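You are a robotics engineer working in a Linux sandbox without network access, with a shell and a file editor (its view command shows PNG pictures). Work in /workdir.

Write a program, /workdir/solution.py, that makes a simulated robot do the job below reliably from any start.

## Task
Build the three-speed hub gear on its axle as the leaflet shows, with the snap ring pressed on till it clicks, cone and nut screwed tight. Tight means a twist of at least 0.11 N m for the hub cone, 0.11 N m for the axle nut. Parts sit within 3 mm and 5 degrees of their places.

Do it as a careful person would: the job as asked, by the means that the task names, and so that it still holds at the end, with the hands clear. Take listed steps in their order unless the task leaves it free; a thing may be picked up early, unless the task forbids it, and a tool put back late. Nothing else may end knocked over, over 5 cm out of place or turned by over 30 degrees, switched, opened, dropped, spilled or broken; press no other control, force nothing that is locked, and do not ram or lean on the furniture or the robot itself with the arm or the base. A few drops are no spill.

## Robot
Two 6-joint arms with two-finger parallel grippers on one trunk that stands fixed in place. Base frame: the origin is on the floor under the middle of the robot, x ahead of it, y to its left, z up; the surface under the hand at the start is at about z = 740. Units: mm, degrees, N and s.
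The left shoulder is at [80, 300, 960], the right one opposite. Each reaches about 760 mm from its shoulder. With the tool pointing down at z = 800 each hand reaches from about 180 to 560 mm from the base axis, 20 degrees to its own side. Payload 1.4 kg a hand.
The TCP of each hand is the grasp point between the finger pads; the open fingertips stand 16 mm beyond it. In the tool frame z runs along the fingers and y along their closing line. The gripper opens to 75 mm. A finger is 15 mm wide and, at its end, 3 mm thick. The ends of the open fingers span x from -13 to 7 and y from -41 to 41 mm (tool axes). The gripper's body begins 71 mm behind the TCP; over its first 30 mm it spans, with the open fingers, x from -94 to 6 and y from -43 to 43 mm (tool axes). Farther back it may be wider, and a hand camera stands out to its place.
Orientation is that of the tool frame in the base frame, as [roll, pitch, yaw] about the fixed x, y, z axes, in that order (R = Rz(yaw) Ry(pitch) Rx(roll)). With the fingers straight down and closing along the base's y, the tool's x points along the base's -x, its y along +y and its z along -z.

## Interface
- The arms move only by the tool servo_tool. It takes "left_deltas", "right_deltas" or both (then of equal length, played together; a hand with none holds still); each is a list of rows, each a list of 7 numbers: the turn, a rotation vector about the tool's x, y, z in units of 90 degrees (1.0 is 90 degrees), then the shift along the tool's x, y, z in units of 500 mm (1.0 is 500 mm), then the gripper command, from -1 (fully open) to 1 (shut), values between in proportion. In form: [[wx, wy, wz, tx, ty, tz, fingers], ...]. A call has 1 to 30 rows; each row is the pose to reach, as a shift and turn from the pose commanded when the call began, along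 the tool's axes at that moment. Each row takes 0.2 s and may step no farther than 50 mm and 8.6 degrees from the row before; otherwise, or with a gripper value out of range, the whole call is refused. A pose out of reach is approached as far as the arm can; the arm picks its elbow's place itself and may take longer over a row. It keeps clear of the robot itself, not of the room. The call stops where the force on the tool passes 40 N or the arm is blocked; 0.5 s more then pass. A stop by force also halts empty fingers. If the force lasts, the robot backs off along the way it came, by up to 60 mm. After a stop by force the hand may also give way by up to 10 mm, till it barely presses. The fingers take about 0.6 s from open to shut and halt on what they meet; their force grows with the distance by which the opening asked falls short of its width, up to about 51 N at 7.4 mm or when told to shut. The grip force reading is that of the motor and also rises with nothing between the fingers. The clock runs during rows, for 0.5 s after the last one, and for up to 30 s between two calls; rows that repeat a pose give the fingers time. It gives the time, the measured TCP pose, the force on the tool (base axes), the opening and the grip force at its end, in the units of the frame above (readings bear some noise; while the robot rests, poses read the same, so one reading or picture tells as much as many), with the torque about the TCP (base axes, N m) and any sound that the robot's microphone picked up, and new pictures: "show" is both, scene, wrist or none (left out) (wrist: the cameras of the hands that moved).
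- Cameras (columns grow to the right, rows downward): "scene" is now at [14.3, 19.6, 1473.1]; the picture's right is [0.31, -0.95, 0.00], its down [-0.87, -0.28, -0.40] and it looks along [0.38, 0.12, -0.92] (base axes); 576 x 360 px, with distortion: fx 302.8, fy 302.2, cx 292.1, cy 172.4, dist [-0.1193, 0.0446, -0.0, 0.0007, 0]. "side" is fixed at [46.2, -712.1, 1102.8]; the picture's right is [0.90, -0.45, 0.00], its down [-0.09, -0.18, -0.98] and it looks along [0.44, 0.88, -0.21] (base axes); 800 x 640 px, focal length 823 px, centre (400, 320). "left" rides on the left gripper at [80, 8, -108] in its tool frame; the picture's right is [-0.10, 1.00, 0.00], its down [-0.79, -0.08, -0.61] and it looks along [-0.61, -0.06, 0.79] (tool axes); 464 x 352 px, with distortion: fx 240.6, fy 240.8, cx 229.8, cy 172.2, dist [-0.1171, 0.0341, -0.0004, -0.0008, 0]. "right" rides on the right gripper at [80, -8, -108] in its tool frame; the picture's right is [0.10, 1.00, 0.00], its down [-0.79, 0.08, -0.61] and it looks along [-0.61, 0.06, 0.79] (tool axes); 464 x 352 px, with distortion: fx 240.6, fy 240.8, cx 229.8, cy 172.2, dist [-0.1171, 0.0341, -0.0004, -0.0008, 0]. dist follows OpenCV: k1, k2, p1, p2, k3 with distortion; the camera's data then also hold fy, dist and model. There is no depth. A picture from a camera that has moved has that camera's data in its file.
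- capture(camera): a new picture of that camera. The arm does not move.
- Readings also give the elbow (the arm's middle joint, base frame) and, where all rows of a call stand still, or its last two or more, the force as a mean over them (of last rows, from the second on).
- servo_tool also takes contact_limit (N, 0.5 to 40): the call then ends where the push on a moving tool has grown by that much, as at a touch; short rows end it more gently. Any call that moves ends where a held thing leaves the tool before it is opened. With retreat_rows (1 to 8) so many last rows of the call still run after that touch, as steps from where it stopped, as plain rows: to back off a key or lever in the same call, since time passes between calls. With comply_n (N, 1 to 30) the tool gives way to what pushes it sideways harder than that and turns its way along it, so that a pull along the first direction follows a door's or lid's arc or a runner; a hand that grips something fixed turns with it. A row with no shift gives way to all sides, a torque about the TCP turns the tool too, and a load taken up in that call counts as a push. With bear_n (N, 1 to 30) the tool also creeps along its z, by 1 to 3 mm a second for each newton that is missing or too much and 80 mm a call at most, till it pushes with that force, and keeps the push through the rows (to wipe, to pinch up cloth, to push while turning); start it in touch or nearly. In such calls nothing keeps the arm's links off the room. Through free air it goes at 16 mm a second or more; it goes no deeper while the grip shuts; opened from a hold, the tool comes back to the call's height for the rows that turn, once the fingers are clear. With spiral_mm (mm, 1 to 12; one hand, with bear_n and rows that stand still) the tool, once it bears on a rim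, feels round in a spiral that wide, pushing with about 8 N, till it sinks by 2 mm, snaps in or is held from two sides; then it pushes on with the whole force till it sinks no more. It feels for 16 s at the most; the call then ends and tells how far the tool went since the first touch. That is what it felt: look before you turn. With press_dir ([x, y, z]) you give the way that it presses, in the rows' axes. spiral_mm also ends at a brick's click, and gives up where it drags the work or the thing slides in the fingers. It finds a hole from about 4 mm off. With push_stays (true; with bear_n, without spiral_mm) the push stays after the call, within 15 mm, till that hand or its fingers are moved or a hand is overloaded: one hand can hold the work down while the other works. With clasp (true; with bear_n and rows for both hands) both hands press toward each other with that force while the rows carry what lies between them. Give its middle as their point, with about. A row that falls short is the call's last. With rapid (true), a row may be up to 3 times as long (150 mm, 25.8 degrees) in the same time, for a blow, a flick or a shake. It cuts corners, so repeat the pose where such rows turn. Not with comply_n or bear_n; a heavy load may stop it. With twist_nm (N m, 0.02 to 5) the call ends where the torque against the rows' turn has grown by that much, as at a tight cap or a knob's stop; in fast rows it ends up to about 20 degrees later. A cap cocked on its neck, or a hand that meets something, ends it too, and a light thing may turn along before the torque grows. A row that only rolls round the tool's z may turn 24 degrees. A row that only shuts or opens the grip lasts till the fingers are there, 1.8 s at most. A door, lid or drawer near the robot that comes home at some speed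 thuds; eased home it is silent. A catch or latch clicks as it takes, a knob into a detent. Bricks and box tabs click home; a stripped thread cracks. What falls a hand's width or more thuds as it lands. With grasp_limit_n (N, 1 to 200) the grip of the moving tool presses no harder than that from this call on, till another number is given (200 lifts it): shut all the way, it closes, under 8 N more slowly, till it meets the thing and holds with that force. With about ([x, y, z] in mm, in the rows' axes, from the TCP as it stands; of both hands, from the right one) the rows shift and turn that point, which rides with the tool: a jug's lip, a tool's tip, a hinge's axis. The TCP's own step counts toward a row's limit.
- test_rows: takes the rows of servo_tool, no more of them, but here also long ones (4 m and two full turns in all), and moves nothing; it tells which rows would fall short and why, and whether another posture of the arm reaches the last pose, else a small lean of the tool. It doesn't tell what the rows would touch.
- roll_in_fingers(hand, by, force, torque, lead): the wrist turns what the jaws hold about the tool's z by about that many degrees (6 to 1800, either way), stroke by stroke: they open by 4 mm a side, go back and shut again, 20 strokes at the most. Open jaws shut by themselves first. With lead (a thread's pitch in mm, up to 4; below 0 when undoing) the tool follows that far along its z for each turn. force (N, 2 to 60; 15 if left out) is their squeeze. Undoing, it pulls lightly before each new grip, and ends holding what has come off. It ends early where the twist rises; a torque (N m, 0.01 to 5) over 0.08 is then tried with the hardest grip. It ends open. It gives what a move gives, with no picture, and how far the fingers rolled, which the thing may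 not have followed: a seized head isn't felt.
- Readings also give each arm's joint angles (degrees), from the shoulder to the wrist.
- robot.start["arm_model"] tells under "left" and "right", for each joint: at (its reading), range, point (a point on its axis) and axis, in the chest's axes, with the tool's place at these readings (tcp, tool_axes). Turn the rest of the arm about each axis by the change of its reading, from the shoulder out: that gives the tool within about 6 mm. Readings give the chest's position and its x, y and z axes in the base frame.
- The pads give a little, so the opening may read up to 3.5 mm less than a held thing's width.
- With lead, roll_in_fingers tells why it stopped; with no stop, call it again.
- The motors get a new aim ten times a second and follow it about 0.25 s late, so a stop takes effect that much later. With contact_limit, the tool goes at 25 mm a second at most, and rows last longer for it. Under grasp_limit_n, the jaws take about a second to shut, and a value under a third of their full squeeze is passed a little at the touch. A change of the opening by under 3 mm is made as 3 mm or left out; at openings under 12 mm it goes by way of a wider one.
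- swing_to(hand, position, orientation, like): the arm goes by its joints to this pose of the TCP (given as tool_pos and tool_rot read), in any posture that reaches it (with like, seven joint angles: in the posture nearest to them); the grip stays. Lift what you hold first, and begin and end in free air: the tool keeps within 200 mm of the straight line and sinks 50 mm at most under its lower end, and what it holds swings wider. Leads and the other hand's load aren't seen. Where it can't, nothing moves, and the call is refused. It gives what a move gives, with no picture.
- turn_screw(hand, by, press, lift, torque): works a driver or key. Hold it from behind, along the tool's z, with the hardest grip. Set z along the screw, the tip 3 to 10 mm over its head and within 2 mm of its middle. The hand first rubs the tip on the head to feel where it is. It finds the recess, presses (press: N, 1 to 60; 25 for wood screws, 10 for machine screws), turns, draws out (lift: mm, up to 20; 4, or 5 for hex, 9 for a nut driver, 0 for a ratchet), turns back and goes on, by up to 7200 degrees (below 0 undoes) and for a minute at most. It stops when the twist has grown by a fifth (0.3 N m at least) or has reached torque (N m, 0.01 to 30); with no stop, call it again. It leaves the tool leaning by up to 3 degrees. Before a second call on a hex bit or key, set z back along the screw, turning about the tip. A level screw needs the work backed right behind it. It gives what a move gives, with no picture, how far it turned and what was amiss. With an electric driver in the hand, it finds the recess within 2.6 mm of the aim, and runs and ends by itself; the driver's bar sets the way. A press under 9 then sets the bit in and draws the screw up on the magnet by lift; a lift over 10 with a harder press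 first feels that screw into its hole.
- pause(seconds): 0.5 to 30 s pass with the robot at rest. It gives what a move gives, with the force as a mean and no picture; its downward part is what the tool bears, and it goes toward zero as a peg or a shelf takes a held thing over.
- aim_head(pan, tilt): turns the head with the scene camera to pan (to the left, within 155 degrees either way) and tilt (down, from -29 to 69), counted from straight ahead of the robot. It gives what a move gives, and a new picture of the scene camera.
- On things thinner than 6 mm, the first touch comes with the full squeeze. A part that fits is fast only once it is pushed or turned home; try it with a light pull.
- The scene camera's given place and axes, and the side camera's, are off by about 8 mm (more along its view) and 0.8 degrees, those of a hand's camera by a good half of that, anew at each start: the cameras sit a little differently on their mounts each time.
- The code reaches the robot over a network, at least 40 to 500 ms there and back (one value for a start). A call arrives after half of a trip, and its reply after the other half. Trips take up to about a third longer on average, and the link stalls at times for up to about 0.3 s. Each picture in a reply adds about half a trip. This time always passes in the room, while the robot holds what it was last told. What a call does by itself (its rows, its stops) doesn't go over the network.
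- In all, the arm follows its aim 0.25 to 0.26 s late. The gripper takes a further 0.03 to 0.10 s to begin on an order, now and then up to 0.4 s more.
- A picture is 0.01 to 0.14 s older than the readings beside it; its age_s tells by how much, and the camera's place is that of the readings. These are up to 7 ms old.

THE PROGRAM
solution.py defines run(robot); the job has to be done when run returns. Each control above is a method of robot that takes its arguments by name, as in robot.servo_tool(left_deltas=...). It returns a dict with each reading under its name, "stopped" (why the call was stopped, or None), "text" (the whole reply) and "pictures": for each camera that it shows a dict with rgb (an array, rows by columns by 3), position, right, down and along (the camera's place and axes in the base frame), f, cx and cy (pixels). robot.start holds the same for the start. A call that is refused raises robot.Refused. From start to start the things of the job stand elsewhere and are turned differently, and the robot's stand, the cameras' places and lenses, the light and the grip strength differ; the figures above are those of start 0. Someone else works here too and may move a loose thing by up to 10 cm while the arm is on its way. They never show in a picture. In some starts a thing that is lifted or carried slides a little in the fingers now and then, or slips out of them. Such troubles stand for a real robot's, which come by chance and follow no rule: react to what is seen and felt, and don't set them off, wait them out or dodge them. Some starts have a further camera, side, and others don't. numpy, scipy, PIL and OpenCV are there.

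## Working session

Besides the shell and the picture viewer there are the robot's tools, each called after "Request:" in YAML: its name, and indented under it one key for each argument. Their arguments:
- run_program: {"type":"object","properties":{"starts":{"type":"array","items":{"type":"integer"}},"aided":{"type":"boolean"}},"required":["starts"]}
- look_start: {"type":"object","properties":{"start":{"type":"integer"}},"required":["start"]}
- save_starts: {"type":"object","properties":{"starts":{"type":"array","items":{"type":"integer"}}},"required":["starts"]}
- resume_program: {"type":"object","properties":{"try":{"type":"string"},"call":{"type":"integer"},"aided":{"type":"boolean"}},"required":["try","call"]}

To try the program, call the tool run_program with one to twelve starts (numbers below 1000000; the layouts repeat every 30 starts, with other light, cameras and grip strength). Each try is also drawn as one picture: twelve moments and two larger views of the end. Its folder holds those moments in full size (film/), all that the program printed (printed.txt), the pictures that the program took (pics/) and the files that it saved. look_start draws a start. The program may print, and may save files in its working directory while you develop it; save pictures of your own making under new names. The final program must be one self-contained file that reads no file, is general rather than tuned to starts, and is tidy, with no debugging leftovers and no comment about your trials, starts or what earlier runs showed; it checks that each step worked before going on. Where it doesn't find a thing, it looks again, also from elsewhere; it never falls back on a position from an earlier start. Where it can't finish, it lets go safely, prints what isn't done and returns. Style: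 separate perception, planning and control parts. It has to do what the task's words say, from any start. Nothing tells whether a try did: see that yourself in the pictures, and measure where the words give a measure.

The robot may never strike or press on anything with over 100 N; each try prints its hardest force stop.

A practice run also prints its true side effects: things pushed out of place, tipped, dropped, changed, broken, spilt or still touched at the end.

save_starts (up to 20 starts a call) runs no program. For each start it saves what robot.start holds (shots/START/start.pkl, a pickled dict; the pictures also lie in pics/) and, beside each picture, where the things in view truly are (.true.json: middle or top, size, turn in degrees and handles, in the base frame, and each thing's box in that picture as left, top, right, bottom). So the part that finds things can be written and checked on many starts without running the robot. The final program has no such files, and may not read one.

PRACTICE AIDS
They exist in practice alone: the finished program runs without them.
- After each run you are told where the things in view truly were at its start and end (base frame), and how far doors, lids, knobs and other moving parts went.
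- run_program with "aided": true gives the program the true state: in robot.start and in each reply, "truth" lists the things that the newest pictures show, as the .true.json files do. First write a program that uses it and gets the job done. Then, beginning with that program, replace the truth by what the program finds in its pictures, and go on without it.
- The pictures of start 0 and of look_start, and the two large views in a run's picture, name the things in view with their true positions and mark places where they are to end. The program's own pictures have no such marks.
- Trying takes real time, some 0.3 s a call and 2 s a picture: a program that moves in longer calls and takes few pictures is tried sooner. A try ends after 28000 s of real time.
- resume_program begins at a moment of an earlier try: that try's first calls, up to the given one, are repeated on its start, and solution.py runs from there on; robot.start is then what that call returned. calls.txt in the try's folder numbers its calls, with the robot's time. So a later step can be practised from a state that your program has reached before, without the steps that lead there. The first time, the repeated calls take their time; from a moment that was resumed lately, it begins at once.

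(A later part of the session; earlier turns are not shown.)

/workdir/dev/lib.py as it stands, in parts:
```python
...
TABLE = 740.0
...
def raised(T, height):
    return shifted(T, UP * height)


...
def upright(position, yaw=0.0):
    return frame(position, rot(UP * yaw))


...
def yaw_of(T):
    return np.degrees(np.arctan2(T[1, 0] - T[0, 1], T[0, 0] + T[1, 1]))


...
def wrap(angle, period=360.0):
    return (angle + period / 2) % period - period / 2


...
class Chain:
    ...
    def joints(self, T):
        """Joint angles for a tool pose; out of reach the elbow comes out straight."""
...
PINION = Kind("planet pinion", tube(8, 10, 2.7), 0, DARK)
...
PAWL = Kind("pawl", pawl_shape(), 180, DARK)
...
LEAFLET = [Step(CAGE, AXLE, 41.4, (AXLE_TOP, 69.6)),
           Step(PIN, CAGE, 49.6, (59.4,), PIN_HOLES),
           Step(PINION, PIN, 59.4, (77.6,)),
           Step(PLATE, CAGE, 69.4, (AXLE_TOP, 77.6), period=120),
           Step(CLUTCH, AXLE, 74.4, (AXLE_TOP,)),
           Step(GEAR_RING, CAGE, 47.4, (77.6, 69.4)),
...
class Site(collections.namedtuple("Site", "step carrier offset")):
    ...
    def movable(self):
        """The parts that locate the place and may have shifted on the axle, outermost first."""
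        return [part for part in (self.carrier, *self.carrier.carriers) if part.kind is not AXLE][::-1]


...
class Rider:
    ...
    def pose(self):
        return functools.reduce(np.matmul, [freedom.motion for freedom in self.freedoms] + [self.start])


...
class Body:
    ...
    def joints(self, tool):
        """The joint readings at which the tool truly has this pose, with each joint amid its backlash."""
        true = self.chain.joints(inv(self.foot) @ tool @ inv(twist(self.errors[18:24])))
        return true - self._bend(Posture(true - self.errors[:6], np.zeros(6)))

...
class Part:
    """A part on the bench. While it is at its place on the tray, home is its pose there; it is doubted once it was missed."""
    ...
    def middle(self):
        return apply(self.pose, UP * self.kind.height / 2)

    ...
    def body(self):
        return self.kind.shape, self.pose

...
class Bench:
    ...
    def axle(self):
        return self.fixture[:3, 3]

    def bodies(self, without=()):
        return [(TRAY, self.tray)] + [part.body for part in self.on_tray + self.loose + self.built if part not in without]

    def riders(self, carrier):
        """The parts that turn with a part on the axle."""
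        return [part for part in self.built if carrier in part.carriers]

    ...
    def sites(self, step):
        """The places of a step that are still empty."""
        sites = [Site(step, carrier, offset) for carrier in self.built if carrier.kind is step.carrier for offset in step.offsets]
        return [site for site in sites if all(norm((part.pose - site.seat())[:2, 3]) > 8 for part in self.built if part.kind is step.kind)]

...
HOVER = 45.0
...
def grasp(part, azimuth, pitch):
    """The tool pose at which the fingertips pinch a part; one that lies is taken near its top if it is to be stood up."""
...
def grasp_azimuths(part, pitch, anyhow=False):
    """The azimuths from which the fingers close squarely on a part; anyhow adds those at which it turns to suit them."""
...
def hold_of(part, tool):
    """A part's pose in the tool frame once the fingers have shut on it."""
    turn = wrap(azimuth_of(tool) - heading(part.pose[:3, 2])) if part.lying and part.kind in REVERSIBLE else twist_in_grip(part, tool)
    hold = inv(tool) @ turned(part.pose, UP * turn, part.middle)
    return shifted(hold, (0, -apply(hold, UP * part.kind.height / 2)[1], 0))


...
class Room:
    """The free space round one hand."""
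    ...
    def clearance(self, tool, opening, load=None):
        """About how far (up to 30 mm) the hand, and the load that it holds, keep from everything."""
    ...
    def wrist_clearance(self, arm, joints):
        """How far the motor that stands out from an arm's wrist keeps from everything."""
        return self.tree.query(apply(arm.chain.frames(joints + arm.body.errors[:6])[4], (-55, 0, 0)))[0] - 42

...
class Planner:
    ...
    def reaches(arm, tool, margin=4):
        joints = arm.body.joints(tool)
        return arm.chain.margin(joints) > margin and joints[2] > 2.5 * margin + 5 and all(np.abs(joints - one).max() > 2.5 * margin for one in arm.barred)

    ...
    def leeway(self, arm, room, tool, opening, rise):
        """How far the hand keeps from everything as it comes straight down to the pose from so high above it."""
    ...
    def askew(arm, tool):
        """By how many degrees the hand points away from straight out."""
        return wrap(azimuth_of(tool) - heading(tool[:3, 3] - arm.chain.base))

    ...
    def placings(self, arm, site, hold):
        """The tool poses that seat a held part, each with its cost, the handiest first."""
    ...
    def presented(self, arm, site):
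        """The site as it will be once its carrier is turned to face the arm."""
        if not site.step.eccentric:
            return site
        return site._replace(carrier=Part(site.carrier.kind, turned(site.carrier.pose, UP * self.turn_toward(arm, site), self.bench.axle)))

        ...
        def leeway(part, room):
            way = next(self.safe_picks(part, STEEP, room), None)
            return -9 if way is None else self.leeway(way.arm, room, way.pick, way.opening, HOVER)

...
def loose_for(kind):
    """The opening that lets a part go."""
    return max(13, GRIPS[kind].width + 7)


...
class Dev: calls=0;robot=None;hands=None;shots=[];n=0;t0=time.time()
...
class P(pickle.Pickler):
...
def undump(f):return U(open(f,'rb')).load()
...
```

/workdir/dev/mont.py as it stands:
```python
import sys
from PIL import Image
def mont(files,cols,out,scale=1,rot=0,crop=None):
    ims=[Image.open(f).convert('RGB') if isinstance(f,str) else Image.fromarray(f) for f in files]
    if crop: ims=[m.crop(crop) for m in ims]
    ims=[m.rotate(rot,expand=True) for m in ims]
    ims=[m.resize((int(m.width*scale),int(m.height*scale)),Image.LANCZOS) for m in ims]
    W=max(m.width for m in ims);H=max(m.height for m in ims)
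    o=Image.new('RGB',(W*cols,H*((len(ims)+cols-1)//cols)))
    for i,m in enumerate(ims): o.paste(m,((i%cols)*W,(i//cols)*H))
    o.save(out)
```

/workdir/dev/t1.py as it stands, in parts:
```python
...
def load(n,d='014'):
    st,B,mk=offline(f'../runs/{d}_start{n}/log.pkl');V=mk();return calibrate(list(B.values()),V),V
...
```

```bash
cd /workdir; cat src/48_survey*
```

```text
class Part:
    """A part on the bench. While it is at its place on the tray, home is its pose there; it is doubted once it was missed."""

    def __init__(self, kind, pose, home=None):
        self.kind, self.pose, self.home = kind, pose, home
        self.carrier = self.site = None
        self.doubted = self.secured = False

    @property
    def middle(self):
        return apply(self.pose, UP * self.kind.height / 2)

    @property
    def body(self):
        return self.kind.shape, self.pose

    @property
    def carriers(self):
        return [] if self.carrier is None else [self.carrier, *self.carrier.carriers]

    @property
    def seated(self):
        return abs(self.pose[2, 3] - TABLE - self.site.step.home) < 1.6 and tilt_of(self.pose) < 4.5

    @property
    def toppled(self):
        return bool(tilt_of(self.pose) > 45)

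    @property
    def lying(self):
        """Whether it has toppled on to its side rather than its head."""
        return bool(45 < tilt_of(self.pose) < 150)


def laid(kind, spot, azimuth, tilt):
    """The pose of a part that rests on a spot, tipped toward the azimuth."""
    pose = upright((0, 0, 0), azimuth + 90) @ frame((0, 0, 0), rot((tilt, 0, 0))) @ upright(-UP * kind.height / 2, 45 * (kind is CLUTCH))
    return shifted(pose, spot - UP * apply(pose, np.concatenate(kind.shape.hulls))[:, 2].min())


def settled(kind, pose):
    """The pose in which a part comes to rest that is let go on the bench."""
    spot = np.r_[apply(pose, UP * kind.height / 2)[:2], TABLE]
    tilt = min([0, *TOPPLED.get(kind, ())], key=lambda tilt: abs(tilt - tilt_of(pose)))
    return laid(kind, spot, heading(pose[:3, 2]), tilt) if tilt else upright(spot, yaw_of(pose))


def telling_turns(kind, step):
    """The turns about its axis that change a part's outline."""
    return np.arange(0, kind.period if kind.period and not kind.marks else 1, 7 if kind.flat else step)


def rests(kind, spot, fallen=False):
    """The poses in which a part may rest on a spot, grouped by their tilt; a steady part topples only by a fall."""
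    groups = [[upright(spot, yaw) for yaw in telling_turns(kind, 22.5)]]
    for tilt in TOPPLED.get(kind, ()) if fallen or kind in UNSTEADY else ():
        azimuths = telling_turns(kind, 22.5) if tilt == 180 else np.arange(0, 180 if kind in (*REVERSIBLE, PAWL) else 360, 22.5)
        groups.append([laid(kind, spot, azimuth, tilt) for azimuth in azimuths])
    return groups


def leanings(pose):
    """The pose, and the same as it may lean on something."""
    tilts = [0 * UP] + [tilt * direction(azimuth) for tilt in (13, 26) for azimuth in np.arange(0, 360, 45) + tilt]
    return [turned(pose, tilt, pose[:3, 3]) for tilt in tilts]


def imprint(view, kind, pose):
    """Mask of the pixels that a part covers, without those that show through a flat part's bore."""
    mask = silhouette(view, [(kind.shape, pose)])
    return mask & ~silhouette(view, [(BORES[kind], pose)]) if kind.flat else mask


def colour_match(colour, contrast):
    """How well (0 to 1) the mean tints of a patch suit a colour."""
    red, blue, light = contrast
    margins = {BRASS: [-0.22 - blue], BLUE: [blue - red - 0.2],
               DARK: [-0.3 - light, 0.24 - blue + red, blue + 0.2], SILVER: [light + 0.45, 0.24 - blue + red, blue + 0.15]}
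    return float(np.clip(0.65 + 4 * min(margins[colour]), 0.1, 1))


class Backdrop:
    """A view in which the bench, the bare tray and the fixture's base count as background."""

    def __init__(self, view, fixture, tray, known):
        self.view = view
        self.foreign = np.clip(2.2 * stands_out(view.contrast) - 0.8, 0, 1)
        self.free = view.clear & ~silhouette(view, [*known, (FIXTURE_FITTINGS, fixture), (TRAY_FITTINGS, tray)], 3)
        for base, scale in ((TRAY, tray), (0.25, 0.5, 1.1)), ((FIXTURE_BASE, fixture), (0.3, 0.3, 1.4)):
            cover = silhouette(view, [base], 1) & self.free
            if cover.sum() > 100:
                usual = np.median(view.contrast[cover], axis=0)
                unlike = np.clip(2 * np.linalg.norm((view.contrast - usual) / scale, axis=2) - 1, 0, 1)
                self.foreign = np.where(cover, np.minimum(unlike, self.foreign), self.foreign)
                self.free &= ~cover | (cv2.erode(np.uint8(cover), np.ones((5, 5))) > 0) | (view.contrast[..., 2] < -0.8)
        self.gain = np.float32((2 * self.foreign - 1) * self.free)

    def shows(self, point, free):
        pixel = self.view.project(point)[0]
        return (self.view.inside(pixel, 8) and sample(np.uint8(free) * 255, pixel + ngon(4, 6)[None]).mean() > 110
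                and not PEDESTAL.hides(point[None], self.view.pose[:3, 3], 5)[0])

    def covers(self, kind, pose, shifts):
        """For each shift in pixels, how much (about 1 at best) of a foreign patch a part covers, less the plain ground."""
        pixels = np.argwhere(imprint(self.view, kind, pose))[:, ::-1]
        if not len(pixels) or kind.colour == SILVER:
            return np.zeros(len(shifts))
        area = 2 * kind.radius * max(kind.height, 1.3 * kind.radius) * self.view.scale(pose) ** 2
        return sample(self.gain, pixels[::1 + len(pixels) // 200] + shifts[:, None]).mean(1) * len(pixels) / area

    def match(self, kind, pose, doubt, others=(), step=1.5):
        """The pose slid along its level, by doubt at most, to where the edges and the colours suit it best, and its merit."""
        shifts, full = pixel_grid(doubt * self.view.scale(pose), step), 0.25 * kind.edge_count * min(1, self.view.scale(pose))
        merit = merits(self.view, kind.shape, pose, shifts, others, full) + 0.12 + COVER * self.covers(kind, pose, shifts)
        return slid(self.view, pose, shifts[merit.argmax()]), merit.max()

    def likeness(self, kind, pose):
        """How well (0 to 1) a part explains the patch that it covers."""
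        left, top = np.maximum(self.view.project(pose[:3, 3])[0].astype(int) - 110, 0)
        window = np.s_[top:top + 220, left:left + 220]
        inside = np.float32(imprint(self.view, kind, pose)[window])
        near = (cv2.dilate(inside, np.ones((7, 7))) > 0) & self.free[window]
        if (inside * near).sum() < max(4, 0.5 * inside.sum()):
            return 0.0
        seen, expected = self.foreign[window][near], cv2.GaussianBlur(inside, (0, 0), 0.7)[near]
        missing = np.maximum(expected - seen, 0).sum() * (0.25 if kind.colour == SILVER else 1)
        shared = np.minimum(seen, expected)
        overlap = shared.sum() / (seen.sum() + missing + 1e-6)
        tint = shared ** 3 @ self.view.contrast[window][near] / ((shared ** 3).sum() + 1e-6)
        return overlap ** 2 * colour_match(kind.colour, tint)

    def patches(self):
        """The small foreign patches: their middle pixels, their widths as angles, and their tints."""
        for pixels in blobs((self.foreign > 0.6) & self.free, 7):
            ground = self.view.on_level(pixels, TABLE)
            ahead = ground.mean(0) - self.view.pose[:3, 3]
            depth, width = np.ptp(ground @ rot(UP * heading(ahead)), axis=0)[:2]
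            if width < 90 and depth < 150 and norm(ahead) < 640:
                yield pixels.mean(0), width / norm(ahead), self.view.contrast[pixels[:, 1], pixels[:, 0]].mean(0)


COVER = 0.5


def seek_resting(kind, poses, backdrops, doubt, others=(), step=1.5):
    """Slides each of the poses into place in each view; gives the places and merits of the one that suits best."""
    return max(([one.match(kind, pose, doubt, others, step) for one in backdrops] for pose in poses), key=lambda found: sum(merit for _, merit in found))


def support(spot, fixture, tray):
    """The height of what a part on the spot would stand on."""
    for shape, pose, height in (TRAY, tray, 20), (TRAY, tray, 16), (TRAY, tray, 10), (FIXTURE_BASE, fixture, 7.25):
        point = np.r_[apply(inv(pose), spot)[:2], height - 0.5]
        if shape.hides(point[None], point + 100 * UP + 1e-3, 0)[0]:
            return TABLE + height
    return TABLE


def spots(kind, patches, fixture, tray):
    """Where patches of a kind's size and colour lie on the bench."""
    seeds = []
    for view, (pixel, angle, tint) in patches:
        level = support(view.on_level(pixel, TABLE + 9 + kind.shows_at)[0], fixture, tray)
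        spot = view.on_level(pixel, level + kind.shows_at)[0]
        distance = norm(spot - view.pose[:3, 3])
        if 0.7 * kind.radius - 5 < angle * distance / 2 < max(kind.radius, 0.4 * kind.height) + 6 and colour_match(kind.colour, tint) > 0.25:
            seeds.append([*spot[:2], level, 1 / distance])
    seeds = np.reshape(seeds, (-1, 4))
    while len(seeds):
        close = np.linalg.norm(seeds[:, None, :2] - seeds[:, :2], axis=2) < 9 + 0.4 * kind.radius
        members = close[np.argmax(close @ seeds[:, 3])]
        yield np.median(seeds[members, :3], axis=0)
        seeds = seeds[~members]


def crossing(eyes, points, weights):
    """The point that lies nearest to the lines of sight through some points, and not far from those points."""
    across = [weight * (1.01 * np.eye(3) - np.outer(ray, ray)) for ray, weight in zip(map(unit, np.subtract(points, eyes)), weights)]
    return np.linalg.solve(sum(across), sum(map(np.matmul, across, points)))


def appraise(kind, poses, backdrops, leaning):
    """How well a part in the likeliest of some poses suits the views, and that part."""
    scores, places, tilt = [], [], 0.1 + 5 * leaning
    for one, (start, _) in zip(backdrops, seek_resting(kind, poses, backdrops, 6 + (0.4 if leaning else 0.2) * kind.radius, step=1 + leaning / 2)):
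        one.view.slack = 0.01
        found = fit(kind.shape, start, spread((2, 2, tilt), (tilt, tilt, 8), start), [one.view], reaches=(2, 2))
        scores.append(one.likeness(kind, found.pose) * found.score)
        places.append(found.pose[:3, 3])
    weights = np.square(scores) + 1e-9
    place = crossing([one.view.pose[:3, 3] for one in backdrops], places, weights) if leaning else np.average(places, 0, weights)
    return sum(sorted(scores)[-3:]) / (min(3, len(scores)) + 0.3), Part(kind, frame(place, start[:3, :3]))


def identify(kind, spot, backdrops, fallen):
    """How well a part of the kind, resting near the spot, suits the nearest views, and that part."""
    backdrops = sorted(backdrops, key=lambda one: norm(one.view.pose[:3, 3] - spot))
    near = list(itertools.islice((one for one in backdrops if one.shows(spot + kind.shows_at * UP, one.free)), 4))
    if not near:
        return 0.0, None
    groups = rests(kind, spot, fallen)
    found = [appraise(kind, poses, near, False) for poses in (groups if fallen else [sum(groups, [])])]
    if fallen and kind.flat and found[0][0] > 0.012:
        score, part = appraise(kind, [one for pose in groups[0] for one in leanings(raised(pose, 5))], near, True)
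        found.append((0.8 * score, part))
    return max(found, key=lambda one: one[0])


def scour(kind, backdrops, tray, known):
    """The part on the tray whose edges show best, with its score: for those that take on the wood's colour."""
    best, steps, others = (0.0, None), np.arange(-13.1, 14, 1.75), [(TRAY, tray), *known]
    offsets, pedestals = np.array(list(itertools.product(steps, steps, [0]))), cKDTree([pose[:2, 3] for one, pose in ON_TRAY if one.flat])
    for middle in itertools.product(range(-62, 80, 28), range(-112, 113, 28)):
        cells = offsets + (*middle, 16 if middle[0] < -48 else 10)
        from_edges = np.min([82 - np.abs(cells[:, 0]), 120 - np.abs(cells[:, 1]), np.abs(np.abs(cells[:, 0] + 62) - 14)], axis=0)
        free = (from_edges > 7 * (kind is PIN)) & (pedestals.query(cells[:, :2])[0] > 8 + kind.radius / 2)
        cells = apply(tray, cells)
        spot = cells.mean(0)
        backdrops = sorted(backdrops, key=lambda one: norm(one.view.pose[:3, 3] - spot))
        near = list(itertools.islice((one.view for one in backdrops if one.shows(spot, one.view.clear)), 4))
        for pose in rests(kind, spot)[-1] * (len(near) > 1):
            full = 0.3 * len(kind.shape.edges(np.array([200, 0, 200]))[0])
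            merit = free * sum(merits(view, kind.shape, pose, view.project(cells) - view.project(spot), others, full) for view in near)
            best = max(best, (merit.max() / (len(near) + 0.5) * (0.5 if kind is PIN else 0.8), Part(kind, shifted(pose, cells[merit.argmax()] - spot))), key=lambda one: one[0])
    return best


def within_reach(point):
    return min(norm(point[:2] - (60, side)) for side in (300, -300)) < 720 and abs(point[1]) < 680


def find_parts(views, kinds, fixture, tray, known, falls):
    """Guesses at where parts of the kinds are, each with its score; those that fell are not far from where they did."""
    def likelihood(part):
        from_axle, from_fall = (norm((part.middle - point)[:2]) for point in (fixture[:3, 3], falls.get(part.kind, part.middle)))
        return np.interp(from_axle, (460, 560), (1, 0.3)) * np.interp(from_fall, (150, 330), (1, 0.4))

    backdrops = [Backdrop(view, fixture, tray, known) for view in views]
    patches = [(one.view, patch) for one in backdrops for patch in one.patches()]
    guesses = [identify(kind, spot, backdrops, kind in falls) for kind in kinds for spot in spots(kind, patches, fixture, tray) if within_reach(spot)]
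    guesses += [scour(kind, backdrops, tray, known) for kind in kinds if kind in (PIN, RACE)]
    return [(score * likelihood(part), part) for score, part in guesses if part]


def choose_parts(guesses, wanted):
    """The likeliest guesses that do not overlap, as many of each kind as are wanted."""
    chosen = []
    for score, part in sorted(guesses, key=lambda guess: -guess[0]):
        if (sum(other.kind is part.kind for other in chosen) < wanted[part.kind] and
                all(norm((part.middle - other.middle)[:2]) > 0.7 * (part.kind.radius + other.kind.radius) for other in chosen)):
            note("stock", part.kind.name, score, part.middle, tilt_of(part.pose), yaw_of(part.pose))
            chosen.append(part)
            yield score, part


def find_clutter(views, known):
    """Points on the outside of whatever else stands on the bench, and the cells that lie well within the bare bench."""
    foreign = [(stands_out(view.contrast) > 0.5) & ~silhouette(view, known, 5) for view in views]
    votes, seen = Grid.votes(views, foreign, TABLE)
    bench = cv2.morphologyEx(np.uint8(seen - votes > 0.7 * seen + 0.4), cv2.MORPH_OPEN, np.ones((7, 7)))
    standing = cv2.fillConvexPoly(np.zeros_like(bench), cv2.convexHull(cv2.findNonZero(bench)), 1)
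    standing = cv2.erode(standing, np.ones((7, 7)), borderValue=0) & np.uint8(votes > 0.9)
    points = []
    for z in np.arange(TABLE + 4, TABLE + 260, 10):
        votes, seen = Grid.votes(views, foreign, z) if z < TABLE + 160 else (votes, seen)
        above = cv2.morphologyEx(standing & np.uint8(seen - votes < 0.6 + 0.1 * seen), cv2.MORPH_OPEN, np.ones((2, 2)))
        outside = (standing > cv2.erode(above, np.ones((3, 3)))) & (z > TABLE + 4)
        points.append(np.c_[Grid.CELLS[outside], np.full(outside.sum(), z)])
        standing = above
    return np.concatenate(points), Grid.CELLS[::7, ::7][cv2.erode(bench, np.ones((21, 21)))[::7, ::7] > 0]


class Bench:
    """What is known of the things on the bench."""

    def __init__(self, calibration):
        self.calibration = calibration
        self.fixture, self.tray = calibration.places[FIXTURE], calibration.places[TRAY]
        self.on_tray = [Part(kind, self.tray @ pose, pose) for kind, pose in ON_TRAY]
        self.loose, self.built = [], [Part(AXLE, self.fixture)]
        self.clutter, self.bare = np.zeros((0, 3)), np.zeros((0, 2))
        self.sought_in_vain, self.falls = [], {}

    @property
    def axle(self):
        return self.fixture[:3, 3]

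    def bodies(self, without=()):
        return [(TRAY, self.tray)] + [part.body for part in self.on_tray + self.loose + self.built if part not in without]

    def riders(self, carrier):
        """The parts that turn with a part on the axle."""
        return [part for part in self.built if carrier in part.carriers]

    def move(self, part, pose):
        motion = pose @ inv(part.pose)
        for one in part, *self.riders(part):
            one.pose = motion @ one.pose

    def sites(self, step):
        """The places of a step that are still empty."""
        sites = [Site(step, carrier, offset) for carrier in self.built if carrier.kind is step.carrier for offset in step.offsets]
        return [site for site in sites if all(norm((part.pose - site.seat())[:2, 3]) > 8 for part in self.built if part.kind is step.kind)]

    def build_in(self, part):
        site = part.site
        part.carrier = site.carrier if site.step.eccentric or site.step.period else None
        self.built.append(part)

    def true_up(self):
        """Sets the parts that sit in holes or slots exactly into them, so that errors do not add up."""
        for part in self.built[1:]:
            if part.site.step.eccentric:
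                part.pose = part.site.seat(yaw_of(part.pose), part.site.step.home)

    @property
    def missing(self):
        """The parts of which it is not known where they are."""
        return PARTS_LIST - collections.Counter(part.kind for part in self.on_tray + self.loose + self.built if not part.doubted)

    def tray_shape(self, spacing):
        return loaded_tray([(part.kind, part.home) for part in self.on_tray], spacing)

    def follow_tray(self, views):
        """Finds the tray anew, should it have been moved."""
        tray = find_tray(views, self.tray_shape(2.5))
        if norm(untwist(inv(self.tray) @ tray) * (1, 1, 1, 0, 0, 2)) > 6:
            self.tray = tray
            for part in self.on_tray:
                part.doubted = False
        for part in self.on_tray:
            part.pose = self.tray @ part.home

    def levels_under(self, part):
        """The heights of what lies under a part and close beside it."""
        offsets = np.r_[ngon(part.kind.radius + 4, 8), [(0, 0)]]
        return {support(part.middle + (*offset, 0), self.fixture, self.tray) for offset in offsets}

    def holds_up(self, points):
        """Whether the tray or the fixture keeps any of the points from getting down to its place."""
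        return any(support(point, self.fixture, self.tray) > point[2] + 0.5 for point in points)

    def vacant(self, spot, part):
        """Whether no other loose part stands on the spot."""
        return all(norm((one.middle - spot)[:2]) > one.kind.radius + 5 for one in self.loose if one is not part)

    def may_lean(self, part):
        return bool(part.kind.flat and part.home is None and (len(self.levels_under(part)) > 1 or tilt_of(part.pose) > 4))

    def lose(self, part, pose):
        """Takes a guess at where a part has come down that slipped from the fingers at about this pose."""
        self.falls[part.kind] = pose[:3, 3]
        if part.site and norm((pose - part.site.seat())[:2, 3]) < 8:
            part.pose = part.site.seat(yaw_of(part.pose))
            return self.build_in(part)
        if part.site or norm((pose - part.pose)[:2, 3]) > 20:
            part.pose = settled(part.kind, pose)
        part.doubted = True
        self.loose.append(part)

    def misses(self, part):
        """How often such a part was sought there in vain."""
        return sum(kind is part.kind and norm((middle - part.middle)[:2]) < 10 for kind, middle in self.sought_in_vain)

    def take_stock(self, views):
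        """Finds the missing parts, and the clutter. A part that was missed once or twice may yet be where it was."""
        wanted, missed = self.missing, [part for part in self.on_tray + self.loose if part.doubted]
        self.on_tray, self.loose = ([part for part in parts if not part.doubted] for parts in (self.on_tray, self.loose))
        self.sought_in_vain += [(part.kind, part.middle) for part in missed]
        known = [part.body for part in self.on_tray + self.loose + self.built[1:]]
        found = find_parts(views, wanted, self.fixture, self.tray, known, self.falls)
        guesses = [(score * 0.6 ** self.misses(part), part) for score, part in found if score > 0.07 and self.misses(part) < 5]
        guesses += [(0.1 * 0.6 ** self.misses(part), Part(part.kind, part.pose)) for part in missed if self.misses(part) < 3]
        for score, part in choose_parts(guesses, wanted):
            if score > 0.2:
                self.clutter = self.clutter[np.linalg.norm((self.clutter - part.middle)[:, :2], axis=1) > part.kind.radius + 20]
            home = next((one.home for one in missed if one.kind is part.kind and norm((one.middle - part.middle)[:2]) < 10), None)
            if home is None or tilt_of(part.pose) > 8 or self.misses(part) > 1:
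                self.loose.append(part)
            else:
                self.on_tray.append(Part(part.kind, self.tray @ home, home))
        self.find_clutter(views)

    def find_clutter(self, views):
        """Adds what else the views show on the bench to the clutter."""
        clutter, self.bare = find_clutter(views, self.bodies())
        self.clutter = np.unique(np.r_[self.clutter, clutter], axis=0)
```

```bash
cd /workdir; rm -f runs/0[0-5]*/cp_over* runs/06[0-5]*/cp_over*; df -h . | tail -1; cat > dev/t34.py <<'E'
from dv import *
for d in ('068_start200:12','068_start195:11','068_start188:12','068_start205:12','068_start206:11'):
    d,n=d.split(':')
    _,h=undump(f'../runs/{d}/cp_built{n}.pkl');Dev.hands=h;P=h.planner;b=h.bench
    step=[s for s in LEAFLET if s.kind is PAWL][0]
    site=b.sites(step)[0];parts=[p for p in b.loose if p.kind is PAWL];part=parts[0]
    print(d,b.axle.round(),[(p.middle.round(),round(yaw_of(p.pose))) for p in parts],[(p.kind.name[:6],(p.pose[:3,3]-b.axle).round(1)) for p in b.built[-3:]])
    root = site.movable[:1]
    room = P.room([part, *b.riders(root[0])])
    for arm in h.arms:
        ps=P.presented(arm,site)
        pp=Part(PAWL,upright((400,0,TABLE)))
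        for pitch in (38,41,44,47,50):
            hold=hold_of(pp,grasp(pp,0,pitch))
            L=P.placings(arm,ps,hold)
            print('  ',arm.side,pitch,[(round(P.askew(arm,t)),round(P.leeway(arm,room,t,loose_for(PAWL),38.8),1),round(room.clearance(t,13),1),round(room.wrist_clearance(arm,arm.body.joints(t)))) for _,t in L])
E
cd dev; ./py t34.py
```

```text
/dev/vda        252G   41G   41G  51% /
068_start200 [459. 132. 740.] [(array([465., 237., 747.]), 0)] [('gear r', array([-1.1, -0.1, 47. ])), ('clutch', array([-0.5,  0. , 93.6])), ('pawl', array([-18. ,   6. ,  81.4]))]
   left 38 [(5, np.float64(-0.8), np.float64(-0.8), 118)]
   left 41 [(5, np.float64(-0.7), np.float64(-0.7), 118)]
   left 44 [(5, np.float64(-0.7), np.float64(-0.7), 119)]
   left 47 [(5, np.float64(-0.7), np.float64(-0.7), 119)]
   left 50 [(5, np.float64(-0.6), np.float64(-0.6), 120)]
   right 38 [(0, np.float64(-0.3), np.float64(-0.3), 118)]
   right 41 [(0, np.float64(-0.2), np.float64(-0.2), 119)]
   right 44 [(0, np.float64(-0.2), np.float64(-0.2), 119)]
   right 47 [(0, np.float64(-0.2), np.float64(-0.2), 120)]
   right 50 [(0, np.float64(-0.2), np.float64(-0.2), 120)]
068_start195 [510.  76. 740.] [(array([ 633., -112.,  747.]), 112), (array([ 674., -182.,  747.]), 45)] [('slidin', array([-0.2, -0.6, 74. ])), ('gear r', array([ 0.1, -0.8, 47.3])), ('clutch', array([ 0.1, -0.3, 93.7]))]
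   left 38 [(4, np.float64(-0.4), np.float64(-0.4), 115)]
   left 41 [(4, np.float64(-0.4), np.float64(-0.4), 115)]
   left 44 [(4, np.float64(-0.4), np.float64(-0.4), 116)]
   left 47 [(4, np.float64(-0.4), np.float64(-0.4), 116)]
   left 50 [(4, np.float64(-0.4), np.float64(-0.4), 117)]
   right 38 [(-1, np.float64(0.3), np.float64(0.3), 117)]
   right 41 [(-1, np.float64(0.5), np.float64(0.5), 117)]
   right 44 [(-1, np.float64(0.5), np.float64(0.5), 118)]
   right 47 [(-1, np.float64(0.5), np.float64(0.5), 118)]
   right 50 [(-1, np.float64(0.5), np.float64(0.5), 119)]
068_start188 [ 461. -337.  740.] [(array([ 206., -427.,  747.]), 0)] [('gear r', array([-0. ,  0.1, 47. ])), ('clutch', array([ 0.3,  0.1, 94. ])), ('pawl', array([-12.2,  13.2,  81.4]))]
   left 38 [(3, -30, np.float64(0.8), 156)]
   left 41 [(3, -30, np.float64(0.9), 156)]
   left 44 [(3, -30, np.float64(0.9), 156)]
   left 47 [(3, -30, np.float64(0.9), 155)]
   left 50 [(3, -30, np.float64(0.9), 153)]
   right 38 [(-2, np.float64(0.4), np.float64(0.4), 117)]
   right 41 [(-2, np.float64(0.4), np.float64(0.4), 117)]
   right 44 [(-2, np.float64(0.4), np.float64(0.4), 118)]
   right 47 [(-2, np.float64(0.4), np.float64(0.4), 119)]
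   right 50 [(-2, np.float64(0.4), np.float64(0.4), 120)]
068_start205 [459.  85. 740.] [(array([ 524., -104.,  757.]), 23)] [('gear r', array([-1. , -0.5, 47.3])), ('clutch', array([-0.3,  0.4, 93. ])), ('pawl', array([-15.5,   9.7,  81.4]))]
   left 38 [(3, np.float64(-0.2), np.float64(-0.2), 117)]
   left 41 [(3, np.float64(-0.2), np.float64(-0.2), 117)]
   left 44 [(3, np.float64(-0.2), np.float64(-0.2), 118)]
   left 47 [(3, np.float64(-0.2), np.float64(-0.2), 119)]
   left 50 [(3, np.float64(-0.2), np.float64(-0.2), 119)]
   right 38 [(-2, np.float64(0.1), np.float64(0.1), 115)]
   right 41 [(-2, np.float64(0.1), np.float64(0.1), 115)]
   right 44 [(-2, np.float64(0.0), np.float64(0.0), 116)]
   right 47 [(-2, np.float64(-0.0), np.float64(-0.0), 116)]
   right 50 [(-2, np.float64(-0.1), np.float64(-0.1), 117)]
068_start206 [ 451. -117.  740.] [(array([ 483., -481.,  747.]), 68), (array([ 368., -229.,  742.]), -167)] [('slidin', array([-0.3,  0.1, 74.1])), ('gear r', array([-0.6,  0.2, 47.1])), ('clutch', array([ 0.6, -0.1, 93.6]))]
   left 38 [(2, np.float64(1.3), np.float64(1.3), 130)]
   left 41 [(2, np.float64(1.3), np.float64(1.3), 130)]
   left 44 [(2, np.float64(1.3), np.float64(1.3), 130)]
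   left 47 [(2, np.float64(1.3), np.float64(1.3), 130)]
   left 50 [(2, np.float64(1.3), np.float64(1.3), 130)]
   right 38 [(-3, np.float64(1.2), np.float64(1.2), 118)]
   right 41 [(-3, np.float64(1.2), np.float64(1.2), 118)]
   right 44 [(-3, np.float64(1.2), np.float64(1.2), 119)]
   right 47 [(-3, np.float64(1.2), np.float64(1.2), 119)]
   right 50 [(-3, np.float64(1.2), np.float64(1.2), 120)]
```

```bash
cd /workdir; grep -n -E "stock|detour|SETBACK|way |built" runs/068_start207/log.txt | cut -c1-150 | head -60; ls runs/068_start207 | grep cp_; cat src/32_models.py
```

```text
1:   c122 stock hub cone 0.6 [336.6 257.7 746.9] 0.0 0.0
2:   c122 stock clutch spring 0.6 [423.4 176.2 748.7] 0.0 0.0
3:   c122 stock sprocket driver 0.6 [483.7 350.  753. ] 0.0 0.0
4:   c122 stock planet cage 0.6 [292.2 425.  749. ] 0.0 0.0
5:   c122 stock gear ring 0.5 [545.7 246.6 760. ] 0.0 0.0
6:   c122 stock ball ring 0.5 [335.   84.6 750. ] 0.0 0.0
7:   c122 stock planet pinion 0.5 [245.2 288.9 745. ] 0.0 0.0
8:   c122 stock axle nut 0.4 [469.3  76.6 744.3] 0.0 0.0
9:   c122 stock planet pinion 0.4 [267.3 177.1 745. ] 0.0 0.0
10:   c122 stock sliding clutch 0.4 [529.5  93.6 749.5] 0.0 0.0
11:   c122 stock planet pinion 0.3 [193.3 137.9 745. ] 0.0 0.0
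12:   c122 stock pawl 0.3 [507.6  -7.4 747. ] 0.0 45.0
13:   c122 stock pawl 0.2 [589.4 -15.4 747. ] 0.0 90.0
15:   c122 way planet cage left 47.0 -66.1 -1.4
41:checkpoint built1 call 183 t 395
42:   c183 way pinion pin left 44.0 -21.2 -2.5
62:checkpoint built2 call 239 t 452
63:   c239 way pinion pin left 44.0 -16.9 -2.5
85:checkpoint built3 call 301 t 519
86:   c301 way pinion pin left 44.0 -13.1 -2.5
112:checkpoint built4 call 371 t 591
113:   c371 way planet pinion right 36.0 23.7 0.4
131:checkpoint built5 call 424 t 632
132:   c424 way planet pinion right 36.0 29.8 0.4
155:checkpoint built6 call 492 t 686
156:   c492 SETBACK there is no way to take the planet pinion
158:   c576 stock planet pinion 0.2 [193.8 138.  745. ] 0.0 0.0
160:   c576 SETBACK there is no way to take the planet pinion
162:   c656 stock planet pinion 0.1 [194.5 138.  745. ] 0.0 0.0
164:   c656 SETBACK there is no way to take the planet pinion
166:   c736 stock planet pinion 0.1 [193.8 138.  745. ] 0.0 0.0
168:   c736 SETBACK there is no way to take the planet pinion
170:   c816 stock planet pinion 0.1 [ 282.4 -368.6  745. ] 0.0 0.0
172:   c816 detour planet pinion right 30.0 66.3 [ 475.2 -228.8  758.8] 0.0 30.8
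175:   c827 SETBACK the planet pinion is not where it was
177:   c910 stock planet pinion 0.1 [399.9 532.5 745. ] 0.0 0.0
179:   c910 SETBACK there is no way to take the planet pinion
181:   c990 stock planet pinion 0.1 [ 389.5 -403.9  748. ] 90.0 90.0
183:   c990 detour planet pinion right 20.0 17.7 [338.7 161.8 760.7] 0.0 32.0
186:   c1000 SETBACK the planet pinion is not where it was
188:   c1083 stock planet pinion 0.1 [ 411.3 -338.8  745. ] 0.0 0.0
190:   c1083 detour planet pinion right 20.0 78.7 [ 477.5 -228.4  759.2] 0.0 30.8
193:   c1093 SETBACK the planet pinion is not where it was
195:   c1176 stock planet pinion 0.1 [ 411.3 -338.8  745. ] 0.0 0.0
197:   c1176 detour planet pinion right 20.0 102.7 [ 477.5 -228.4  759.2] 0.0 30.8
202:   c1191 SETBACK the planet pinion is not where it was
204:   c1274 stock planet pinion 0.0 [193.1 137.8 745. ] 0.0 0.0
206:   c1274 SETBACK there is no way to take the planet pinion
208:   c1354 stock planet pinion 0.1 [ 395.5 -389.8  745. ] 0.0 0.0
210:   c1354 SETBACK there is no way to take the planet pinion
212:   c1434 stock planet pinion 0.1 [ 395.5 -389.8  745. ] 0.0 0.0
214:   c1434 SETBACK there is no way to take the planet pinion
cp_built1.pkl
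cp_built2.pkl
cp_built3.pkl
cp_built4.pkl
cp_built5.pkl
cp_built6.pkl
cp_over1_152.pkl
cp_over2_219.pkl
cp_over3_280.pkl
cp_over4_350.pkl
cp_over5_402.pkl
cp_over6_468.pkl
cp_recovered1083.pkl
cp_recovered1176.pkl
cp_recovered1274.pkl
cp_recovered1354.pkl
cp_recovered1434.pkl
cp_recovered576.pkl
cp_recovered656.pkl
cp_recovered736.pkl
cp_recovered816.pkl
cp_recovered910.pkl
cp_recovered990.pkl
cp_setback1000.pkl
cp_setback1093.pkl
cp_setback1191.pkl
cp_setback1274.pkl
cp_setback1354.pkl
cp_setback1434.pkl
cp_setback492.pkl
cp_setback576.pkl
cp_setback656.pkl
cp_setback736.pkl
cp_setback827.pkl
cp_setback910.pkl
cp_survey.pkl
CAMERA = (80, 0, -108)


def mirrored(points, opening):
    """Points of one finger (y counted from its pad), placed on both fingers."""
    return [(np.array(points, float) + (0, opening / 2, 0)) * (1, side, 1) for side in (1, -1)]


def finger_outline(opening):
    """The edges of the fingers that the hand's own camera sees."""
    shape = Shape(2)
    for chain in ([(4.87, 0, 16.45), (4.87, 3.34, 16.45), (5.57, 7.77, -11.25), (5.51, 23.16, -48)],
                  [(5.58, 3.36, -50), (4.87, 0, 16.45), (-5.98, 0, 14.33), (-20.68, 0.5, 0),
                   (-40.42, 1.86, -22), (-56.06, 2.78, -40)]):
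        for points in mirrored(chain, opening):
            for start, end in zip(points, points[1:]):
                shape.line(start, end)
    return shape


def box(x, y, z):
    return list(itertools.product(x, y, z))


@functools.lru_cache(maxsize=None)
def hand_shape(opening, with_camera=True):
    """The gripper's bodies in the tool frame."""
    sections = [[(front, inner, z), (front, outer, z), (back, rear, z), (back, inner, z)] for z, front, back, inner, outer, rear in
                ((16.9, 5.24, -5.37, 0, 3.34, 2.72), (-11.25, 5.53, -30.8, 1.3, 7.77, 8.38), (-48, 5.54, -66.1, 3.3, 23.2, 22.4))]
    shape = Outline(2)
    for corners in (sections[0] + sections[1], sections[1] + sections[2], box((-92, 6), (3, 24), (-70, -48))):
        for finger in mirrored(corners, opening):
            shape.solid(finger)
    for tip, middle, root in zip(*(mirrored(section, opening) for section in sections)):
        for start, end in (*zip(tip, np.roll(tip, 1, 0)), *zip(tip, middle), *zip(middle, (middle + root) / 2)):
            shape.line(start, end)
    shape.solid(box((-94, 6), (-45, 45), (-130, -56)))
    if with_camera:
        shape.solid(apply(frame(CAMERA, rot((0, -37.7, 0))), box((-22, 22), (-30, 30), (-27, 1))))
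        shape.solid(box((-25, 90), (-25, 25), (-140, -115))).solid(box((-78, 12), (-35, 35), (-205, -130)))
    return shape


FINGERTIP = np.array([(5.24, 0, 16.9), (-5.37, 0, 16.9)])
FINGER_END = box((-5.37, 5.24), (0, 3.3), (16.9,))
PEDESTAL = Shape().solid(box((-160, 166), (-422, 422), (841, 899)))
KEEP_OUT = Shape().solid(box((0, 185), (-440, 440), (825, 915)))
FIXTURE = (Shape(2.5).prism(rectangle(64, 96), 0, 7.25).prism(rectangle(39.5, 39.5), 7.25, 28.2)
           .cylinder(12.76, 28.2, 40.8).cylinder(8.6, 40.8, 59).cylinder(8.57, 59, 69.6, rims=(False, True))
           .cylinder(4.67, 69.6, 145, rims=(False, False)).circle(3.66, 146.7))
FIXTURE_BASE = Shape().solid(box((-32, 32), (-48, 48), (0, 7.25))).solid(box((-19.7, 19.7), (-19.7, 19.7), (7, 28.2)))
FIXTURE_FITTINGS = Shape().cylinder(12, 28, 70).cylinder(4.7, 70, 147)
for bolt in rectangle(40.1, 74.3):
    FIXTURE.circle(4.9, 11.45, bolt)
    FIXTURE_FITTINGS.cylinder(4.9, 7.25, 11.45, bolt)
```

```bash
cd /workdir; cat > dev/t35.py <<'E'
from dv import *
_,h=undump('../runs/068_start207/cp_built6.pkl');Dev.hands=h;P=h.planner;b=h.bench
part=[p for p in b.loose if p.kind is PINION][0];print(part.middle,b.axle)
room=P.room([part]); ped=P.own_body
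nob=Room([*b.bodies([part])],[b.clutter])
for arm in h.arms:
  for pitch in (-30,-20,-10,0,10,20,30,38,45):
    out=[]
    for az in grasp_azimuths(part,pitch,True):
        t=grasp(part,az,pitch)
        if P.reaches(arm,t):
            out.append((round(wrap(az)),round(P.askew(arm,t)),round(P.leeway(arm,room,t,30.8,HOVER)),round(min(ped.clearance(raised(t,z),30) for z in (0,20,45))),round(min(nob.clearance(raised(t,z),30) for z in (0,20,45))),round(room.wrist_clearance(arm,arm.body.joints(t)))))
    out.sort(key=lambda x:-x[2]);print(arm.side,pitch,len(out),out[:4])
E
cd dev; ./py t35.py; ls ../runs | grep -E "start(27|57|87|117|147|177)$"; python - <<'E'
import json,glob
for f in sorted(glob.glob('/workdir/shots/27/pics/*scene.true.json')):
    for t in json.load(open(f)) if isinstance(json.load(open(f)),list) else json.load(open(f)).get('things',[]): print(str(t)[:140])
E
```

```text
[193.28 137.89 745.  ] [396.31  68.01 740.  ]
left -30 24 [(-12, 38, -4, -11, 3, -4), (-96, -44, -8, -32, 17, -8), (0, 50, -9, -9, -2, 9), (72, 122, -9, -9, 17, 77)]
left -20 23 [(0, 50, -16, -16, 12, 24), (12, 62, -16, -16, 12, 39), (24, 74, -16, -16, 29, 59), (36, 86, -16, -16, 30, 81)]
left -10 22 [(-108, -57, -12, -40, 30, -12), (72, 122, -14, -14, 30, 57), (-48, 3, -14, -14, 27, 71), (0, 50, -15, -15, 27, 48)]
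left 0 21 [(-132, -81, -8, -37, 30, -8), (0, 51, -11, -15, 30, 74), (12, 63, -11, -16, 30, 74), (24, 75, -11, -16, 30, 72)]
left 10 20 [(0, 51, -14, -15, 30, 45), (12, 63, -15, -16, 30, 44), (24, 75, -15, -16, 30, 43), (36, 87, -15, -17, 30, 41)]
left 20 18 [(0, 51, -20, -21, 30, 17), (12, 63, -22, -23, 30, 15), (-12, 39, -22, -23, 30, 20), (-84, -34, -23, -23, 30, 35)]
left 30 16 [(0, 52, -3, -37, 30, -3), (12, 64, -9, -37, 30, -9), (24, 76, -15, -37, 30, -15), (36, 88, -19, -37, 30, -19)]
left 38 9 [(-12, 40, -3, -39, 29, -3), (0, 52, -11, -39, 29, -11), (-132, -83, -14, -17, 23, 82), (-120, -71, -17, -20, 22, 72)]
left 45 7 [(-132, -84, -10, -13, 2, 97), (-120, -72, -14, -14, 12, 83), (-108, -60, -16, -16, 12, 66), (-96, -47, -19, -19, 12, 46)]
right -30 9 [(-12, -84, -11, -11, 3, 59), (-48, -121, -12, -12, 0, 47), (-36, -109, -12, -12, 0, 37), (-24, -96, -12, -12, 5, 42)]
right -20 10 [(0, -73, -16, -16, 12, 97), (-24, -97, -16, -16, 16, 71), (-48, -121, -17, -17, 12, 75), (-36, -109, -17, -17, 13, 68)]
right -10 13 [(-168, 119, -9, -39, 30, -9), (-180, 107, -10, -38, 30, -10), (168, 95, -12, -38, 30, -12), (156, 83, -13, -39, 30, -13)]
right 0 20 [(-168, 119, -2, -37, 30, -2), (0, -73, -11, -15, 30, 59), (12, -61, -11, -16, 30, 58), (24, -49, -11, -16, 30, 55)]
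right 10 19 [(0, -73, -14, -15, 30, 35), (12, -61, -15, -16, 30, 36), (24, -49, -15, -16, 30, 36), (36, -37, -15, -17, 30, 35)]
right 20 18 [(0, -73, -20, -21, 30, 15), (12, -61, -22, -23, 30, 18), (-12, -85, -22, -23, 30, 11), (84, 11, -23, -23, 30, 33)]
right 30 18 [(-24, -98, -8, -37, 30, -8), (-180, 108, -17, -18, 19, 57), (156, 84, -19, -22, 20, 58), (168, 96, -19, -22, 19, 59)]
right 38 17 [(0, -74, -3, -39, 29, -3), (168, 96, -9, -10, 8, 81), (156, 84, -11, -14, 8, 79), (-12, -86, -12, -39, 29, -12)]
right 45 16 [(12, -62, -4, -38, 12, -4), (144, 72, -7, -8, -7, 81), (156, 84, -7, -6, -7, 80), (168, 96, -7, -1, -7, 87)]
064_start147
065_start147
{'name': 'planet cage', 'centre': [292.0, 432.0, 749.0], 'size': [56.0, 56.0, 18.0], 'yaw': -11.0, 'tilt': 0, 'foot_top_z': [740.0, 758.0], 
{'name': 'pinion pin', 'centre': [319.0, 5.0, 764.0], 'size': [5.0, 5.0, 28.0], 'yaw': -99.0, 'tilt': 0, 'foot_top_z': [750.0, 778.0]}
{'name': 'planet pinion', 'centre': [251.0, 295.0, 745.0], 'size': [15.0, 15.0, 10.0], 'yaw': -128.0, 'tilt': 0, 'foot_top_z': [740.0, 750.0
{'name': 'pinion pin', 'centre': [313.0, -34.0, 764.0], 'size': [5.0, 5.0, 28.0], 'yaw': -99.0, 'tilt': 0, 'foot_top_z': [750.0, 778.0]}
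{'name': 'planet pinion', 'centre': [204.0, 142.0, 745.0], 'size': [15.0, 15.0, 10.0], 'yaw': 57.0, 'tilt': 0, 'foot_top_z': [740.0, 750.0],
{'name': 'pinion pin', 'centre': [307.0, -74.0, 764.0], 'size': [5.0, 5.0, 28.0], 'yaw': -99.0, 'tilt': 0, 'foot_top_z': [750.0, 778.0]}
{'name': 'planet pinion', 'centre': [276.0, 185.0, 745.0], 'size': [15.0, 15.0, 10.0], 'yaw': -122.0, 'tilt': 0, 'foot_top_z': [740.0, 750.0
{'name': 'cage plate', 'centre': [374.0, -19.0, 762.0], 'size': [44.0, 44.0, 5.0], 'yaw': -59.0, 'tilt': 0, 'foot_top_z': [760.0, 765.0], 'b
{'name': 'sliding clutch', 'centre': [540.0, 109.0, 749.0], 'size': [24.0, 24.0, 19.0], 'yaw': 98.0, 'tilt': 0, 'foot_top_z': [740.0, 759.0]
{'name': 'gear ring', 'centre': [551.0, 262.0, 760.0], 'size': [56.0, 56.0, 40.0], 'yaw': -106.0, 'tilt': 0, 'foot_top_z': [740.0, 780.0], '
{'name': 'clutch spring', 'centre': [431.0, 188.0, 749.0], 'size': [14.0, 14.0, 18.0], 'yaw': -179.0, 'tilt': 0, 'foot_top_z': [740.0, 758.0
{'name': 'pawl', 'centre': [603.0, 4.0, 747.0], 'size': [12.0, 5.0, 14.0], 'yaw': -99.0, 'tilt': 0, 'foot_top_z': [740.0, 754.0]}
{'name': 'pawl', 'centre': [522.0, 9.0, 747.0], 'size': [12.0, 5.0, 14.0], 'yaw': 49.0, 'tilt': 0, 'foot_top_z': [740.0, 754.0]}
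{'name': 'ball ring', 'centre': [347.0, 94.0, 750.0], 'size': [58.0, 58.0, 20.0], 'yaw': 42.0, 'tilt': 0, 'foot_top_z': [740.0, 760.0], 'box
{'name': 'sprocket driver', 'centre': [485.0, 363.0, 754.0], 'size': [43.0, 43.0, 28.0], 'yaw': 119.0, 'tilt': 0, 'foot_top_z': [740.0, 768.
{'name': 'sprocket', 'centre': [380.0, -105.0, 762.0], 'size': [57.0, 58.0, 5.0], 'yaw': -89.0, 'tilt': 0, 'foot_top_z': [760.0, 765.0], 'bo
```

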